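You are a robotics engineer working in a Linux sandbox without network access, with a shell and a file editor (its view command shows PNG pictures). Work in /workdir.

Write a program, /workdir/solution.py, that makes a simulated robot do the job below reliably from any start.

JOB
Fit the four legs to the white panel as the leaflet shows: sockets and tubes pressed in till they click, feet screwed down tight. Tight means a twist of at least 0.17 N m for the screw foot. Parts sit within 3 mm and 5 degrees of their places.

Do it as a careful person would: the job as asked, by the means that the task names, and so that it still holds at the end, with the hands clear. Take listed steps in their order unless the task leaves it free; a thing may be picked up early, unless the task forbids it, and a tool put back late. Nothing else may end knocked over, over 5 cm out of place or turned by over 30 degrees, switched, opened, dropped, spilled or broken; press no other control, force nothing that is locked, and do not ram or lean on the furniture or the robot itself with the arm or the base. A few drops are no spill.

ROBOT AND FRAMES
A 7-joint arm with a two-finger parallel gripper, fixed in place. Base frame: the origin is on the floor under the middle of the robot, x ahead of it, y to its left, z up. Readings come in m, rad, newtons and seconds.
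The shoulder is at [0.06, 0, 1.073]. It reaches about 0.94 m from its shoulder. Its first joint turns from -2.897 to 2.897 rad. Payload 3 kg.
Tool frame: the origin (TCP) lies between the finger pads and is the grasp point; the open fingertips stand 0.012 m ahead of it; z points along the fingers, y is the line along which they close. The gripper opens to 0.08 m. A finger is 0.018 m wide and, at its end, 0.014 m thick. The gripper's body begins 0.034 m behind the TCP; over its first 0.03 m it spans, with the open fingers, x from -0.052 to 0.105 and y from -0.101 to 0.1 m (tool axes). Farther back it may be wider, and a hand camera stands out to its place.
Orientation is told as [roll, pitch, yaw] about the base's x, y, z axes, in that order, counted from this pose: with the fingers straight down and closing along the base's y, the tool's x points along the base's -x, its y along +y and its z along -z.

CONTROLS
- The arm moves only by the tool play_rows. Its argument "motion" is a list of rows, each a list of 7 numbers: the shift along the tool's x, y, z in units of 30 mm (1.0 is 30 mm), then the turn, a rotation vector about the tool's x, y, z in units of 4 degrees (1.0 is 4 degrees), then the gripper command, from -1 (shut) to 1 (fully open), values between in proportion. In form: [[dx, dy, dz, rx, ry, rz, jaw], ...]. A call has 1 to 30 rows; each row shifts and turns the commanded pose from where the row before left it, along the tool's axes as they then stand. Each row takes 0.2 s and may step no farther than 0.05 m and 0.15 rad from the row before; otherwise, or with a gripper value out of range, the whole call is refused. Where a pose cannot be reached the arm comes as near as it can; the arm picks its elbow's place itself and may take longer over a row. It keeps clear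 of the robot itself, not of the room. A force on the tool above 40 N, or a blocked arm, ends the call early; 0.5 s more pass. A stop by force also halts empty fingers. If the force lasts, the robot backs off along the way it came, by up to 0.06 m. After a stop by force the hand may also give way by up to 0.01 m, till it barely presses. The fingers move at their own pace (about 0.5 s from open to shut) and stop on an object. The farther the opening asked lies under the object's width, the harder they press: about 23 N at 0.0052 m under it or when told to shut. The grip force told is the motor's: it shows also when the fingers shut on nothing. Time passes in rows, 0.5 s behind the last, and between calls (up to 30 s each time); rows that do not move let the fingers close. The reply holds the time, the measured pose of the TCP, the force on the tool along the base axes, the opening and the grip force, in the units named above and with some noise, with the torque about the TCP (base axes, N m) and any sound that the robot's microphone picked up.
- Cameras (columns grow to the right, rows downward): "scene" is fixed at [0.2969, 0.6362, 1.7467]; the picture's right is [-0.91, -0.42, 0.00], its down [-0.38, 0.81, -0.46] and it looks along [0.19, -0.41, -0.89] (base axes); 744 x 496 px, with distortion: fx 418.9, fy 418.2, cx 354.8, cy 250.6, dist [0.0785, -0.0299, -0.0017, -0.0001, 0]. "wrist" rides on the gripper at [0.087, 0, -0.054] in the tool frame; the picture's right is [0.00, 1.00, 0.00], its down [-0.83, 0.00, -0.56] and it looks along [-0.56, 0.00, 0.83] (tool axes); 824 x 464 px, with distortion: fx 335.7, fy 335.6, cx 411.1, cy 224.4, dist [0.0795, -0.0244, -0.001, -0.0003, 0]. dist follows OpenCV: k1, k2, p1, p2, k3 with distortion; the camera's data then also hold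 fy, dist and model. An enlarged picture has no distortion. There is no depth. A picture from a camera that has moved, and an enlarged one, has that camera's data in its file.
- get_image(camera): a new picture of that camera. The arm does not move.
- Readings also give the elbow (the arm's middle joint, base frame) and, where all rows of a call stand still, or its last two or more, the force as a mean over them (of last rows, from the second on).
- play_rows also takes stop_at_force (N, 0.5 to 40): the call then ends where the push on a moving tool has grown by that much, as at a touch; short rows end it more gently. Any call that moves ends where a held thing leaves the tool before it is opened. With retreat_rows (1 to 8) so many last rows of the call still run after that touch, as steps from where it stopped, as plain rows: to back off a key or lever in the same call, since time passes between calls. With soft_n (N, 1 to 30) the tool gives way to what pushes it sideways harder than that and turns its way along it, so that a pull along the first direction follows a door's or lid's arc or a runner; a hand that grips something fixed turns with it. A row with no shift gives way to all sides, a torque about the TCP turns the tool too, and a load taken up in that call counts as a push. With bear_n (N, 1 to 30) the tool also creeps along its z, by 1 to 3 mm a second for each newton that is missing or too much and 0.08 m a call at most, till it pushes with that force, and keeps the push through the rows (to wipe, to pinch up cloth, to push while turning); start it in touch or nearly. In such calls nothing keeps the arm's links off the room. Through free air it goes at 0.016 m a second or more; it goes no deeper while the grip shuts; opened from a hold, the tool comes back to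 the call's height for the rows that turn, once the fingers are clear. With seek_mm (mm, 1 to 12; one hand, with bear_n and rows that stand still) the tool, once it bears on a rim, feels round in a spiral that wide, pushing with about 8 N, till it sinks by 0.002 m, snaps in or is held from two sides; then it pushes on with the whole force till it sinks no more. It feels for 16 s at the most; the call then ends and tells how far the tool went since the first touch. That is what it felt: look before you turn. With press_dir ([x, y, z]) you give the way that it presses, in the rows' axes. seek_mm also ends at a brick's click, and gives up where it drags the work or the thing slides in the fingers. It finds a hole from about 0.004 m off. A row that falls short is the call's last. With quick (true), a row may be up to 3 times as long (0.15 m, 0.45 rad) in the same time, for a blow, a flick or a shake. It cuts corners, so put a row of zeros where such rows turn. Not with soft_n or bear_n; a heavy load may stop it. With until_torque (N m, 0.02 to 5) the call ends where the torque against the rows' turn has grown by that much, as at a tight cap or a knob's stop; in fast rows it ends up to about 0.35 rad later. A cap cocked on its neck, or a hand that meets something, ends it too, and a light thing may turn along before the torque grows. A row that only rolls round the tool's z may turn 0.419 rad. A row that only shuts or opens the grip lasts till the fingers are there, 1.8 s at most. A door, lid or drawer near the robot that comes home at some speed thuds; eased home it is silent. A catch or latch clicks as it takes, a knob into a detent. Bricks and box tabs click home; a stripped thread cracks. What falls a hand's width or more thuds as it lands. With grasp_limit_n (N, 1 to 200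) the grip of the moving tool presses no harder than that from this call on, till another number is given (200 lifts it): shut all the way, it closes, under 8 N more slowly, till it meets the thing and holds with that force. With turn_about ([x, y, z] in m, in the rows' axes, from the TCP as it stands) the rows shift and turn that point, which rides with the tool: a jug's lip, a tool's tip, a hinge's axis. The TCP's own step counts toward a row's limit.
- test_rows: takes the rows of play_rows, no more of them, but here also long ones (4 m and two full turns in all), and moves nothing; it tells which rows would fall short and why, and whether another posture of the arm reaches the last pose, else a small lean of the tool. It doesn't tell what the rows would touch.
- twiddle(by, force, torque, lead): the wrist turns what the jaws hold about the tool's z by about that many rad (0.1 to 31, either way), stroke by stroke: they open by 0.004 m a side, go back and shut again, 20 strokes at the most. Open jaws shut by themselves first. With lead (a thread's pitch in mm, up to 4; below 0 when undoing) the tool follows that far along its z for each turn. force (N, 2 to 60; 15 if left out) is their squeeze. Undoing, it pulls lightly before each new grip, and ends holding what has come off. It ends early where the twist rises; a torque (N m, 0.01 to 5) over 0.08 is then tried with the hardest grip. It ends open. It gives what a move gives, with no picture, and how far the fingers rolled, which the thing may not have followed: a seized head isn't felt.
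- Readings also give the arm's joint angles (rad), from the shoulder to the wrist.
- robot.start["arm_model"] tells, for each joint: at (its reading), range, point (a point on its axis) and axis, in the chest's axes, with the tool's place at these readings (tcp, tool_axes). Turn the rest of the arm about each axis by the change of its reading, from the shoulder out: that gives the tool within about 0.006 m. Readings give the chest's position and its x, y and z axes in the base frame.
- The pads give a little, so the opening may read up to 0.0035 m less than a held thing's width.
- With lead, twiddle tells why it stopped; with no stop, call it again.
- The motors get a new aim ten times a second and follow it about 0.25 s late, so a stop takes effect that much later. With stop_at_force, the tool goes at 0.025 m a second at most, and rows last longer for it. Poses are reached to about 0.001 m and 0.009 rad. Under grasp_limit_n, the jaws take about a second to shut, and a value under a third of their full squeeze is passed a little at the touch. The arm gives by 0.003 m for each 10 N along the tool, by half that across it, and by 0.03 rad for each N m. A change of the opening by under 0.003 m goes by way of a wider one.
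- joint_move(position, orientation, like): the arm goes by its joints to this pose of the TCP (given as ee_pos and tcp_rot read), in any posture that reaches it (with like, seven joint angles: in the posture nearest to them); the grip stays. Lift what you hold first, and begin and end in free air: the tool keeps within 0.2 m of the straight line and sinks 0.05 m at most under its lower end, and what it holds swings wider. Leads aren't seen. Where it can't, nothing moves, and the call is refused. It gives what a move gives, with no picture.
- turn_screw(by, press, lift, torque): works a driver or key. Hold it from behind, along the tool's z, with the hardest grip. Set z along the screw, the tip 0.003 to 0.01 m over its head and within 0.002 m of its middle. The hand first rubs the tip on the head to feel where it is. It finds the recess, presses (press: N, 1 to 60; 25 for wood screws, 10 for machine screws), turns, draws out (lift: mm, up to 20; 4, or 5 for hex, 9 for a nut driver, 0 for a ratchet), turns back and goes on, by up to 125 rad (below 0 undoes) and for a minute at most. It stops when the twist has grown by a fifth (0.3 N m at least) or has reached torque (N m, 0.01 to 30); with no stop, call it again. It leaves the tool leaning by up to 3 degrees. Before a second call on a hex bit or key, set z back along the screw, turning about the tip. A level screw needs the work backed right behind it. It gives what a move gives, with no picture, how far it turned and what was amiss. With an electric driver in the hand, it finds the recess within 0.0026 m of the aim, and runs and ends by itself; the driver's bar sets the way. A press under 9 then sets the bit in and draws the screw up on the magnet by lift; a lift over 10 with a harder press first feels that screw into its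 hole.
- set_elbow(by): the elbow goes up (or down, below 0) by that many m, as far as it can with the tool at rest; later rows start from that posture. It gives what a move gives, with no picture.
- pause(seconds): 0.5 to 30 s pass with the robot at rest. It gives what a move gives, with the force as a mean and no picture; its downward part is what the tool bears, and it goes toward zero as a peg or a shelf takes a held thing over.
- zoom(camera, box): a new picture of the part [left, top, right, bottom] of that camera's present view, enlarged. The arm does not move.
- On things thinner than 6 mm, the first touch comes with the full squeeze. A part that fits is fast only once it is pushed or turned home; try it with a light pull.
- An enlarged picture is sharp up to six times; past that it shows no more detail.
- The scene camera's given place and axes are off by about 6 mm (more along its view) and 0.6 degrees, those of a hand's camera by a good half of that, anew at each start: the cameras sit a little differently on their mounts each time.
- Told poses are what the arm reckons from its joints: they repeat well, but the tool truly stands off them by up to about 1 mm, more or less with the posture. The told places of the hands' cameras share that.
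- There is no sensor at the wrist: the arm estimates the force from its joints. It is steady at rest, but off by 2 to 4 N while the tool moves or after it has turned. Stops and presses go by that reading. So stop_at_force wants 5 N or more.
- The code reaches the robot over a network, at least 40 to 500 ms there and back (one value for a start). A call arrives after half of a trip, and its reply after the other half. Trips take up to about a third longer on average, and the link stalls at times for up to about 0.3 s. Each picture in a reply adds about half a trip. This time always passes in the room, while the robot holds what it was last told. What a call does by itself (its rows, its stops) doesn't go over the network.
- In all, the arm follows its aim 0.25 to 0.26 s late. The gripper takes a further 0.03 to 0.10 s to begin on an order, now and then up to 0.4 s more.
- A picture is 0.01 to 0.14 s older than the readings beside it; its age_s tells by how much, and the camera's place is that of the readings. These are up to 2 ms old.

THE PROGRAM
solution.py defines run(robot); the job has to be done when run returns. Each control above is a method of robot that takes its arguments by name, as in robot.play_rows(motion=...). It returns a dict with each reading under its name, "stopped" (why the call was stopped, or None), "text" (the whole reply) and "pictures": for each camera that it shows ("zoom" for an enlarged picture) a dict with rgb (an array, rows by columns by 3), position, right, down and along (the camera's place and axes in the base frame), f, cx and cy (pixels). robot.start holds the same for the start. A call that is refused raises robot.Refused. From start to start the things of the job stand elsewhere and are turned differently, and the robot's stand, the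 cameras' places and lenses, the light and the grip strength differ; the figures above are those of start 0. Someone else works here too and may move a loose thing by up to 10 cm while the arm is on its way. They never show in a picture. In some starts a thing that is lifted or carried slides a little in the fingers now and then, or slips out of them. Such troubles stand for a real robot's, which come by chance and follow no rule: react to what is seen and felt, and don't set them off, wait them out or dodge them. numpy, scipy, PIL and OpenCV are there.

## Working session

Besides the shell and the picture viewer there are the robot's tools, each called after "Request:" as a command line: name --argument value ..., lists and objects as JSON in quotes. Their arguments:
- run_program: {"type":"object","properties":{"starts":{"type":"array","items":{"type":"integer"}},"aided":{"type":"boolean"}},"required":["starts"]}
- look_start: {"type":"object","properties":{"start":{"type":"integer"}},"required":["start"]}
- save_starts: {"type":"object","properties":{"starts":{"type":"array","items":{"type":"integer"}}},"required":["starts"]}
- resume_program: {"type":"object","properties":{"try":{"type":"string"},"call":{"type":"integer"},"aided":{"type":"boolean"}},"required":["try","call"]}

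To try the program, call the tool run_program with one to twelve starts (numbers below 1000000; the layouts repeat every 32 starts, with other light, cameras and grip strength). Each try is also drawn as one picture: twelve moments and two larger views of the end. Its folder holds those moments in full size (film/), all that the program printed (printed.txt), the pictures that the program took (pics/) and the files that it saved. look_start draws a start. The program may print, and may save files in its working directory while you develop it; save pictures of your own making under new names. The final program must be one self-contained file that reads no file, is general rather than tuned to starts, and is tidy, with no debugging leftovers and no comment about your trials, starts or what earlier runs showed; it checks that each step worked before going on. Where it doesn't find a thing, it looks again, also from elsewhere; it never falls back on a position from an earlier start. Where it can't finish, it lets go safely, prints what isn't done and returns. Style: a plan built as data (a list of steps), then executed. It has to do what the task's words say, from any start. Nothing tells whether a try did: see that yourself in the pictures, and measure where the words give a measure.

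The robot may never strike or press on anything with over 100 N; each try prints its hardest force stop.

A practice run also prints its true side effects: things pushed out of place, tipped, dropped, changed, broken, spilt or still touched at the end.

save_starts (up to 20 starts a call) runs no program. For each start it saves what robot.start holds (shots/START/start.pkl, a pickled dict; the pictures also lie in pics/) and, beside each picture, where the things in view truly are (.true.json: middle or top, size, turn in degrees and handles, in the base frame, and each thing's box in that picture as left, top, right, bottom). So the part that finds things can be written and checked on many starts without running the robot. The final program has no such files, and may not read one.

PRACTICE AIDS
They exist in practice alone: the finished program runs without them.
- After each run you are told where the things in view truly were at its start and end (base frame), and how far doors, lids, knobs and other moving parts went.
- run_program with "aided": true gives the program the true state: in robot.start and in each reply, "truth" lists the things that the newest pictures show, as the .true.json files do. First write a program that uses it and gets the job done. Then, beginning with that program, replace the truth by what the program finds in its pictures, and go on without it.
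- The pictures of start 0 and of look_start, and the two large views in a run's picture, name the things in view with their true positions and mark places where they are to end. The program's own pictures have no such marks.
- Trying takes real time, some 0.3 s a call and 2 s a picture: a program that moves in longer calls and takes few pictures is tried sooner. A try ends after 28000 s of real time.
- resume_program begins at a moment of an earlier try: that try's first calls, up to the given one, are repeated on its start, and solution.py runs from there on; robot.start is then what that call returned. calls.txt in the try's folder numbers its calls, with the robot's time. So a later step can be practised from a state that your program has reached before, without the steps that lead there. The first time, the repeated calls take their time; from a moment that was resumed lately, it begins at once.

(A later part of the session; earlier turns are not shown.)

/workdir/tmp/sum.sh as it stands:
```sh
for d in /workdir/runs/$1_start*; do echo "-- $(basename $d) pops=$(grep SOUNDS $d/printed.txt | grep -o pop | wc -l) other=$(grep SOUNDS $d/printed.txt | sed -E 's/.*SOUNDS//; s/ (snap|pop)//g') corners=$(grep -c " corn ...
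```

```bash
cd /workdir; bash tmp/sum.sh 082; grep -E "STOP|REFUSED" runs/082_*/printed.txt | cut -c1-200; for d in runs/082_* ; do echo $d; grep -E "stroke|tighten" $d/printed.txt | awk '/stroke/{s=$(NF-1); c=c $NF} /tighten/{$1="";$2=""; print c, s" ||"$0; s=""; c=""}' | tr -d , | sed 's/0\././g' | cut -c1-170; done
```

```text
-- 082_start87 pops=4 other= corners=4 setdown=1 inspect=1 slid=0
      1 All four legs are fitted.
-- 082_start88 pops=4 other= corners=4 setdown=0 inspect=1 slid=0
      1 press in socket 3: the parts are no longer where they were
      1 All four legs are fitted.
-- 082_start89 pops=4 other= corners=4 setdown=0 inspect=0 slid=0
      1 All four legs are fitted.
-- 082_start90 pops=4 other= corners=4 setdown=0 inspect=0 slid=0
      1 All four legs are fitted.
-- 082_start91 pops=4 other= corners=4 setdown=1 inspect=1 slid=0
      1 All four legs are fitted.
-- 082_start92 pops=5 other= corners=5 setdown=0 inspect=2 slid=0
      1 press in socket 2: the socket slipped out of the fingers
      1 press in tube 4: the tube slipped out of the fingers
      1 All four legs are fitted.
-- 082_start93 pops=4 other= corners=4 setdown=0 inspect=0 slid=0
      1 All four legs are fitted.
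-- 082_start94 pops=4 other= corners=4 setdown=0 inspect=0 slid=0
      1 All four legs are fitted.
-- 082_start95 pops=4 other= corners=4 setdown=0 inspect=0 slid=0
      1 All four legs are fitted.
-- 082_start96 pops=4 other= corners=4 setdown=0 inspect=0 slid=0
      1 All four legs are fitted.
-- 082_start97 pops=4 other= corners=4 setdown=0 inspect=0 slid=0
      1 All four legs are fitted.
-- 082_start98 pops=4 other= corners=4 setdown=0 inspect=1 slid=0
      1 press in socket 4: the parts are no longer where they were
      1 All four legs are fitted.
runs/082_start87/printed.txt:188.9 REFUSED [-1.7 -0.1 -0.3] [-0.3 0.2 -0. -0.2 -3.4 -0.8 3. ]
runs/082_start87
7777 -1.19 ||  19.12 [.0 .07 .06 .12 .11 .11 .16 .38 .32 .22 .3 .56 .53] -.07 7
7777 -.92 ||  19.18 [.0 .11 .23 .3 .37 .41 .36 .31 .44 .34 .42 .07 .24 .73] .09 7
7777 -.83 ||  19.12 [.0 .17 .09 .13 .22 .11 .17 .28 .3 .17 .23 .41 .43] .12 7
7777 -1.04 ||  19.24 [.0 -.06 -.04 .04 .08 .08 .18 .32 .27 .36 .25 .24 .33 .43 .41] -.1 7
runs/082_start88
7777 -.49 ||  19.6 [.0 .0 -.13 -.1 .14 .09 .05 .03 .18 .12 .27 .35 .22 .23 .02 .13 .38 .33 .38 .23 .2] -.23 7
  ||  2.14 [.0 .31 .28 .4 .3 .12 -.03 .27 .52 .47] -.03 7
7777 -.34 ||  19.12 [.0 .16 .11 .06 .02 .16 -.04 .12 .14 .12 .23 .46 .36] .02 7
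7777 -.53 ||  19.36 [.0 -.19 -.07 .04 -.02 -.08 -.06 -.07 -.11 -.04 .0 -.01 .18 .08 .13 .33 .49] -.04 7
7777 -.49 ||  19.48 [.0 -.01 .02 .01 .18 .02 .04 .09 .24 .14 .19 .38 .32 .21 .16 .13 -.04 .44 .45] -.19 7
runs/082_start89
7777 .55 ||  19.12 [.0 -.12 .02 .1 .13 .23 .16 .23 .33 .32 .37 .61 .71] .08 7
7777 .31 ||  19.3 [.0 -.04 -.15 .02 .12 .19 .24 .17 .21 .2 .32 .14 .22 .05 .39 .62] .06 7
7777 .58 ||  19.42 [.0 -.11 -.04 .04 .13 .11 .18 .31 .27 .25 .31 .32 .43 .29 .17 .21 .39 .46] -.03 7
7777 .41 ||  19.24 [.0 -.13 -.11 -.04 -.05 .11 .06 .12 .04 .07 .19 .3 .38 .32 .51] .04 7
runs/082_start90
7777 -.47 ||  19.42 [.0 -.02 .01 .05 .02 .02 .12 .13 .21 .16 .23 .33 .32 .11 .31 .1 .56 .53] -.11 7
7777 -.27 ||  19.18 [.0 .32 .11 .1 .17 .29 .41 .47 .31 .47 .63 .2 .26 .63] .16 7
7777 -.39 ||  19.12 [.0 .13 .2 .09 .16 .21 .33 .15 .1 .32 .4 .4 .64] .08 7
7777 -.24 ||  19.24 [.0 .23 .17 .03 .16 .14 .09 .16 .02 .44 .38 .33 .26 .21 .69] .02 7
runs/082_start91
7777 -.67 ||  19.12 [.0 .07 .09 .18 .2 .06 .29 .23 .21 .28 .24 .32 .55] -.09 7
7777 -.7 ||  19.6 [.0 -.01 -.1 -.08 .02 -.08 .0 -.03 .17 .13 .22 .17 .21 .15 .17 .42 .38 .23 .23 .17 .18] -.13 7
  ||  2.02 [.0 .24 .23 .09 .08 .0 .41 .51] -.1 7
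7777 -.53 ||  19.6 [.0 .03 -.13 .1 -.02 .03 .08 .1 .1 .16 .17 .23 .31 .18 .44 .28 .24 .23 .14 .17 .17] -.06 7
  ||  19.84 [.0 .02 .17 .55 .54] -.04 7
7777 -.32 ||  19.48 [.0 .1 .13 .03 .04 .28 .22 .23 .21 .3 .28 .27 .36 .34 .28 .24 .21 .58 .39] .06 7
runs/082_start92
7777 -.27 ||  19.18 [.0 .07 .09 .05 .23 .17 .19 .27 .25 .29 .15 .05 .34 .59] .04 7
7777 -.36 ||  19.6 [.0 -.05 -.18 -.05 -.07 -.05 .08 .1 .07 .14 .27 .25 .25 .26 .09 .05 .07 .36 .39 .27 .31] -.05 7
  ||  19.72 [.0 .42 .43] .01 7
7777 -.32 ||  19.6 [.0 .02 -.01 .05 .15 .14 .1 .08 .21 .33 .24 .36 .29 .26 .33 .35 .31 .22 .21 .08 .38] .05 7
  ||  19.78 [.0 .21 .31 .57] -.1 7
7777 -.46 ||  19.6 [.0 -.07 .0 .01 .06 .01 .11 .15 .2 .18 .23 .15 .32 .31 .32 .15 .12 .05 .28 .44 .33] -.03 7
  ||  19.72 [.0 .49 .44] -.09 7
runs/082_start93
7777 .1 ||  19.3 [.0 -.01 .04 .19 .22 .25 .3 .33 .32 .43 .32 .29 .17 .25 .53 .62] .01 7
8877 .24 ||  19.12 [.0 .07 .11 .14 .19 .25 .22 .21 .29 .33 .3 .58 .63] .06 7
7777 .18 ||  19.12 [.0 .04 .05 .07 .08 .1 .15 .28 .32 .4 .4 .35 .69] .09 7
7777 .16 ||  19.18 [.0 .03 .09 .09 .18 .19 .27 .25 .34 .39 .26 .24 .45 .55] 0 7
runs/082_start94
8877 -.85 ||  19.6 [.0 -.09 -.03 -.09 .0 .25 .07 .13 -.03 .01 .04 .0 .06 .36 .37 .26 .26 .19 -.03 .01 -.07] -.22 7
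  ||  2.8 [.0 .3 -.02 -.06 .32 .45 .3 .23 .35 .06 .0 -.11 .04 .32 .32 .22 .17 .34 .15 .02 .01] -.38 7
  ||  21.1 [.0 .02 .06 .08 .48 .44] -.34 7
7777 -1 ||  19.24 [.0 .01 -.01 .07 .12 .07 .11 .23 -.05 .1 .23 .38 .31 .43 .4] -.2 7
7777 -.82 ||  19.3 [.0 -.04 .01 .16 .15 .24 .33 .12 .28 .21 .33 .41 .33 .14 .43 .61] .01 7
7777 -.75 ||  19.12 [.0 .0 -.04 .04 -.03 -.06 .17 .1 .36 .13 .2 .43 .39] 0 7
runs/082_start95
8877 .37 ||  19.12 [.0 .16 .28 .26 .26 .3 .33 .36 .4 .36 .59 .71 .59] .13 7
7777 .22 ||  19.3 [.0 .05 .02 .14 .26 .32 .34 .36 .36 .48 .44 .43 .33 .26 .4 .66] -.01 7
7777 .32 ||  19.24 [.0 .17 .23 .28 .24 .31 .34 .4 .4 .41 .43 .39 .27 .33 .48] .24 7
  ||  19.36 [.0 .55 .38] .01 7
7777 .03 ||  19.54 [.0 -.06 -.03 -.03 .09 .17 .22 .22 .14 .43 .49 .29 .34 .28 .21 .14 .0 .19 .39 .44] -.19 7
runs/082_start96
8877 -.14 ||  19.3 [.0 .17 .04 .14 .23 .29 .35 .39 .19 .4 .43 .34 .14 .25 .47 .57] .11 7
7777 -.2 ||  19.24 [.0 -.08 .08 .04 .12 .09 .11 .33 .19 .31 .26 .3 .32 .36 .5] -.03 7
8777 -.36 ||  19.3 [.0 .05 -.07 -.12 .06 .07 .23 .12 .31 .08 .1 .1 .24 .23 .47 .58] -.11 7
8888 -.26 ||  19.42 [.0 .07 .24 .17 .19 .25 .18 .36 .39 .47 .36 .38 .35 .14 .12 .08 .39 .59] -.09 8
runs/082_start97
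7777 -.47 ||  19.36 [.0 -.14 -.06 -.06 .03 .07 .1 .13 .2 .21 .11 .05 .02 -.06 .02 .4 .54] 0 7
7777 -.4 ||  19.36 [.0 .27 .17 .29 .24 .36 .33 .28 .4 .5 .5 .46 .31 .39 .22 .53 .62] .08 7
7777 -.34 ||  19.6 [.0 .14 .16 -.01 .15 .25 .25 .1 .05 .19 .18 .31 .25 .34 .2 .25 .27 .09 .11 .37 .59] .04 7
7777 -.49 ||  19.12 [.0 .05 .0 -.06 .02 -.01 .17 .18 .26 .34 .53 .59 .56] .11 7
runs/082_start98
7777 -.88 ||  19.42 [.0 -.15 -.26 -.09 -.1 -.08 -.12 .01 .16 .24 .2 .12 -.01 -.14 -.16 .23 .56 .4] -.25 7
7777 -.91 ||  19.6 [.0 -.07 .05 .08 -.09 .03 .1 .16 .21 .23 .25 .15 .24 .12 -.05 .24 .34 .34 .3 .32 .22] -.26 7
  ||  2.08 [.0 .38 .35 .22 .29 .18 .16 .42 .45] -.21 7
7777 -.53 ||  19.12 [.0 .32 .34 .39 .31 .23 .21 .36 .25 .47 .54 .91 .83] .22 7
7777 -.66 ||  19.24 [.0 -.16 -.08 .02 .14 .14 .13 .31 .41 .37 .47 .21 .31 .35 .72] .21 7
```

View /workdir/runs/082_start92/film.png

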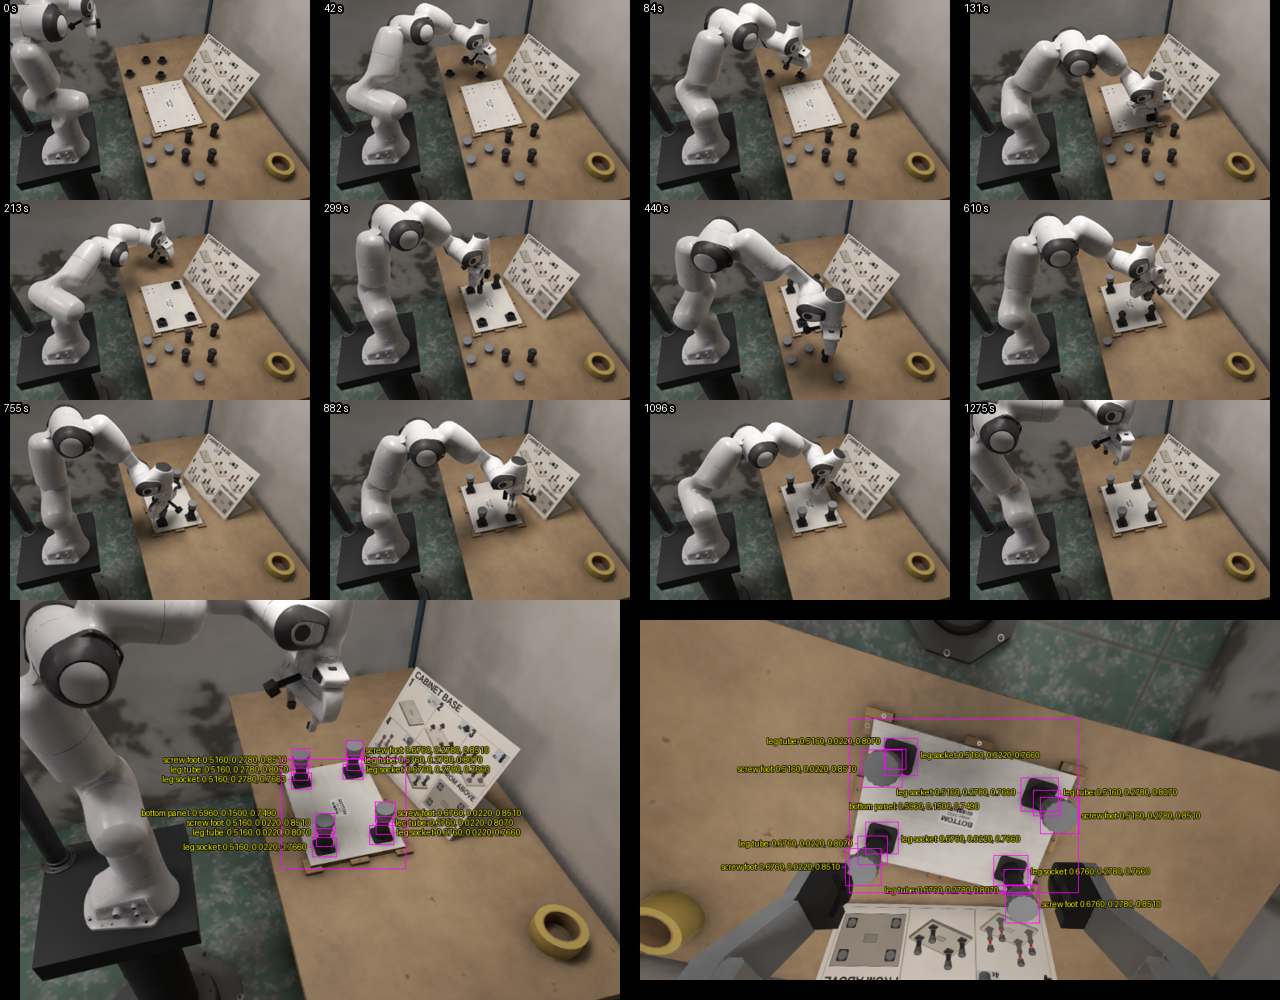

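```bash
cd /workdir && cat tmp/plan.py; OMP_NUM_THREADS=1 timeout 550 python tmp/plan.py > tmp/plan_before.txt 2>&1; tail -40 tmp/plan_before.txt | cut -c1-220; nproc
```

```text
exec(open('/workdir/dev/data.py').read())
import sol, multiprocessing as mp
def trial(n):
    out=[]
    def lg(*a):
        if (a[0]=='pick' and a[10]>0.6) or a[0]=='set down' or (a[0]=='corner' and len(a[1])<2): out.append(' '.join(('%.2f'%x if isinstance(x,float) else str(np.round(x,2)) if isinstance(x,np.ndarray) else str(x)) for x in a))
    sol.log=lg
    class Fake:
        start=pickle.load(open(f'/workdir/shots/{n}/start.pkl','rb'))
    T=[t for f in ('scene','wrist') for t in json.load(open(f'/workdir/shots/{n}/pics/000_{f}.true.json'))['things']]
    T=list({tuple(t['centre']):t for t in T}.values())
    panel=find_panel([View(Fake.start['pictures']['scene'])])
    for t in T:
        if t['name']=='bottom panel': panel=np.array([*t['centre'][:2],0])
    if n<12: panel=start(n)[3]
    if panel is None: panel=np.array([0.6,0.05,0]); out.append('no panel')
    j=Job(Fake); arm=j.arm; j.panel=panel; j.legs=[Leg(p) for p in panel_points(panel,LEG_PLACES)]
    j.leaflet=Thing(LEAFLET,at_height(panel[:2]+[0.30,0.05],0.74))
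    if n<12:
        L=[t for t in start(n)[0] if t['name']=='leaflet'][0]; j.leaflet=Thing(LEAFLET,at_height(L['centre'],0.74),turn(np.radians(L['yaw']+90)*UP))
    j.loose=[Thing(k,at_height(t['centre'],0.74),turn(np.radians(t['yaw'])*UP)) for t in T for k in PARTS if k.name in t['name']]
    P=j.places(0.04); P=P[(P[:,0]>panel[0]-0.15)&(abs(P[:,1]-panel[1])>0.27)&(abs(P[:,1]-panel[1])<0.5)]
    j.bare=P[np.min([apart(P,t.p) for t in j.loose],axis=0)>0.1]
    arm.aim=Pose(np.array([0.5,0,1.0]),0.0); arm.reply=dict(arm.reply); arm.measured=lambda:arm.aim
    def follow(poses,**o):
        for p in poses[::3]:
            if (stretch(p)<0.3 or stretch(p)>0.69 or np.linalg.norm(p.lean)>0.3) and arm.posture(p) is None: out.append('UNREACH %s %.2f %s s%.3f'%(p.p,p.yaw,p.lean,stretch(p))); break
        if poses: arm.aim=poses[-1]
        arm.reply['ee_pos']=arm.aim.p
        if arm.opening>0: arm.reply['width']=arm.opening
    def grip(o,*a,**k):
        if o==0: arm.reply['width']-=0.016
        arm.opening=o; follow([])
    arm.follow=follow; arm.grip=grip; arm.settle=lambda g:(follow([g]),arm.posture(g) is None and out.append('SETTLE %s'%g))
    j.look=lambda:None; sol.prepare=lambda *a:None; sol.fit=lambda t,*a:(replace(t),1); j.all_in_place=lambda v:True; j.see_leg=j.see_held=lambda *a:True
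    lg0=j.let_go; last=[]
    def let_go():
        if j.held: last[:]=[j.in_hand()]
        lg0()
    def inspect(place):
        h=last[0]; z=h.axes[:,2]; toward=np.arctan2(z[1],z[0]); t=h.tilt
        table={SOCKET:[(0.7,0),(1.1,0.88),(2.3,1.86),(4,np.pi)],TUBE:[(0.27,0),(2.9,1.5),(4,np.pi)],FOOT:[(0.75,0),(2.1,1.48),(4,np.pi)]}[h.kind]
        t=[b for a,b in table if t<a][0]
        j.loose.append(resting(h.kind,place,turn(toward*UP)@turn([0,t,0])))
    j.let_go=let_go; j.inspect=inspect; j.look_again=j.stand_clear
    j.secure=lambda leg:(j.press_top(leg,8),j.press_corner(leg,8,0)) if len(leg.parts)>1 and (leg.tight or len(leg.parts)==2) else None
    j.tighten=lambda leg:True
    return j,out,T
def nominal(n):
    j,out,T=trial(n); t=time.time()
    for name,action,*a in PLAN[1:-1]:
        try: action(j,*a)
        except Failure as e: out.append('FAIL %s: %s'%(name,e)); j.held=None
    return n,['%d %.0fs'%(len(T),time.time()-t)]+out
def lying(seed):
    rng=np.random.default_rng(seed); j,out,T=trial(seed%12); k=rng.integers(0,12); t=time.time()
    for name,action,a in PLAN[1:k+2]:
        kind=KINDS[name.split()[2]]; leg=j.legs[a]; part=[p for p in j.loose if p.kind is kind]
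        if not part: return seed,['skip']
        part=part[0]; j.loose.remove(part); leg.parts[kind]=j.in_place(kind,leg)
    del leg.parts[kind]; room=j.room()
    while True:
        p=part.p+rng.uniform(0,0.8)*(leg.p-part.p)+at_height(rng.normal(0,0.05,2),0); p[2]=room.floor(p)
        tilt=rng.choice(SIDE_TILTS[kind]+((np.pi,) if kind is not TUBE else ()))
        q=resting(kind,p,turn(rng.uniform(0,7)*UP)@turn([0,tilt,0])); sk=skin(q)
        if (sk[:,2]-room.floor(sk)).min()>-0.001 and KDTree(room.points).query(sk)[0].min()>0.005 and (p-at_height(j.panel,0))@heading(j.panel[2])>-0.22: break
    j.loose=[t for t in j.loose if t.kind is not kind]+[q]; j.missing=lambda:[]
    try: j.fetch(kind); r='ok'
    except Failure as e: r='FAIL %s'%e
    n=sum(o.startswith('set down') for o in out)
    return seed,['%s %s rel %s tilt %.1f dir %s n=%d %s %.0fs'%(kind.name,q.middle[:2].round(2),(q.middle[:2]-j.panel[:2]).round(2),q.tilt,q.axes[:2,2].round(1),n,r,time.time()-t)]+[o for o in out if 'UNREACH' in o or 'SETTLE' in o or 'stood' in r][:6]
if __name__=='__main__':
  with mp.Pool(os.cpu_count(),maxtasksperchild=1) as p:
    if sys.argv[1:2]==['lying']: it=p.imap(lying,range(int(sys.argv[2])) if len(sys.argv)==3 else map(int,sys.argv[2:]))
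    else: it=p.imap(nominal,[int(a) for a in sys.argv[1:]] or range(32))
    for n,out in it: print(n,'\n     '.join(out))
     pick tube [ 0.8  -0.49  0.74] tilt 0.00 yaw -0.65 lean [ 0.48 -0.36  0.  ] cost 1.85 stretch 0.71
     set down [ 0.47 -0.37  0.83] yaw 0.05 lean 0.60 slant 0.60 cost 1.11
     pick foot [ 0.83 -0.36  0.74] tilt 0.00 yaw -0.37 lean [ 0.47 -0.18  0.  ] cost 1.40 stretch 0.70
     set down [ 0.55 -0.37  0.77] yaw 0.92 lean 0.50 slant 0.50 cost 1.03
17 12 36s
     no panel
     pick foot [ 0.37 -0.08  0.74] tilt 0.00 yaw -0.17 lean [-0.3   0.05  0.  ] cost 0.79 stretch 0.31
18 13 22s
     pick socket [ 0.37 -0.08  0.74] tilt 0.00 yaw 0.03 lean [-0.3  -0.01  0.  ] cost 0.62 stretch 0.31
19 13 34s
     corner [np.float64(1.81)]
     pick foot [ 0.34 -0.21  0.74] tilt 0.00 yaw -0.68 lean [-0.16  0.13  0.  ] cost 0.63 stretch 0.32
     corner [np.float64(1.85)]
20 12 29s
     pick socket [0.64 0.61 0.74] tilt 0.00 yaw 0.73 lean [0.3  0.27 0.  ] cost 0.81 stretch 0.69
     pick tube [ 0.89 -0.16  0.74] tilt 0.00 yaw -0.19 lean [ 0.39 -0.08  0.  ] cost 0.80 stretch 0.69
21 13 32s
     pick foot [ 0.38 -0.05  0.74] tilt 0.00 yaw 0.24 lean [-0.29 -0.07  0.  ] cost 0.82 stretch 0.31
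22 13 25s
     pick foot [ 0.75 -0.44  0.74] tilt 0.00 yaw -0.52 lean [ 0.26 -0.15  0.  ] cost 0.79 stretch 0.69
23 13 23s
     pick socket [0.64 0.62 0.74] tilt 0.00 yaw 0.49 lean [0.44 0.23 0.  ] cost 1.03 stretch 0.69
     set down [0.59 0.53 0.77] yaw 0.00 lean 0.50 slant 0.50 cost 0.60
24 13 27s
     pick socket [0.79 0.24 0.74] tilt 0.00 yaw -0.09 lean [ 0.2  -0.02  0.  ] cost 1.76 stretch 0.66
     pick tube [ 0.83 -0.31  0.74] tilt 0.00 yaw -0.35 lean [ 0.28 -0.1   0.  ] cost 0.60 stretch 0.69
25 13 27s
     pick foot [0.41 0.03 0.74] tilt 0.00 yaw 0.09 lean [-0.2  -0.02  0.  ] cost 0.64 stretch 0.32
26 13 29s
27 13 29s
     pick tube [ 0.85 -0.23  0.74] tilt 0.00 yaw 0.30 lean [0.29 0.09 0.  ] cost 0.65 stretch 0.69
     pick tube [ 0.87 -0.38  0.74] tilt 0.00 yaw -0.38 lean [ 0.56 -0.22  0.  ] cost 2.14 stretch 0.71
     set down [ 0.63 -0.46  0.83] yaw 0.10 lean 0.60 slant 0.60 cost 0.88
     pick foot [ 0.42 -0.1   0.74] tilt 0.00 yaw -0.33 lean [-0.09  0.03  0.  ] cost 0.69 stretch 0.32
28 13 31s
     pick socket [0.66 0.55 0.74] tilt 0.00 yaw 0.54 lean [0.17 0.1  0.  ] cost 0.60 stretch 0.70
29 12 28s
30 13 29s
31 13 34s
     pick foot [ 0.35 -0.06  0.74] tilt 0.00 yaw 0.09 lean [-0.3  -0.03  0.  ] cost 0.81 stretch 0.29
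2
```

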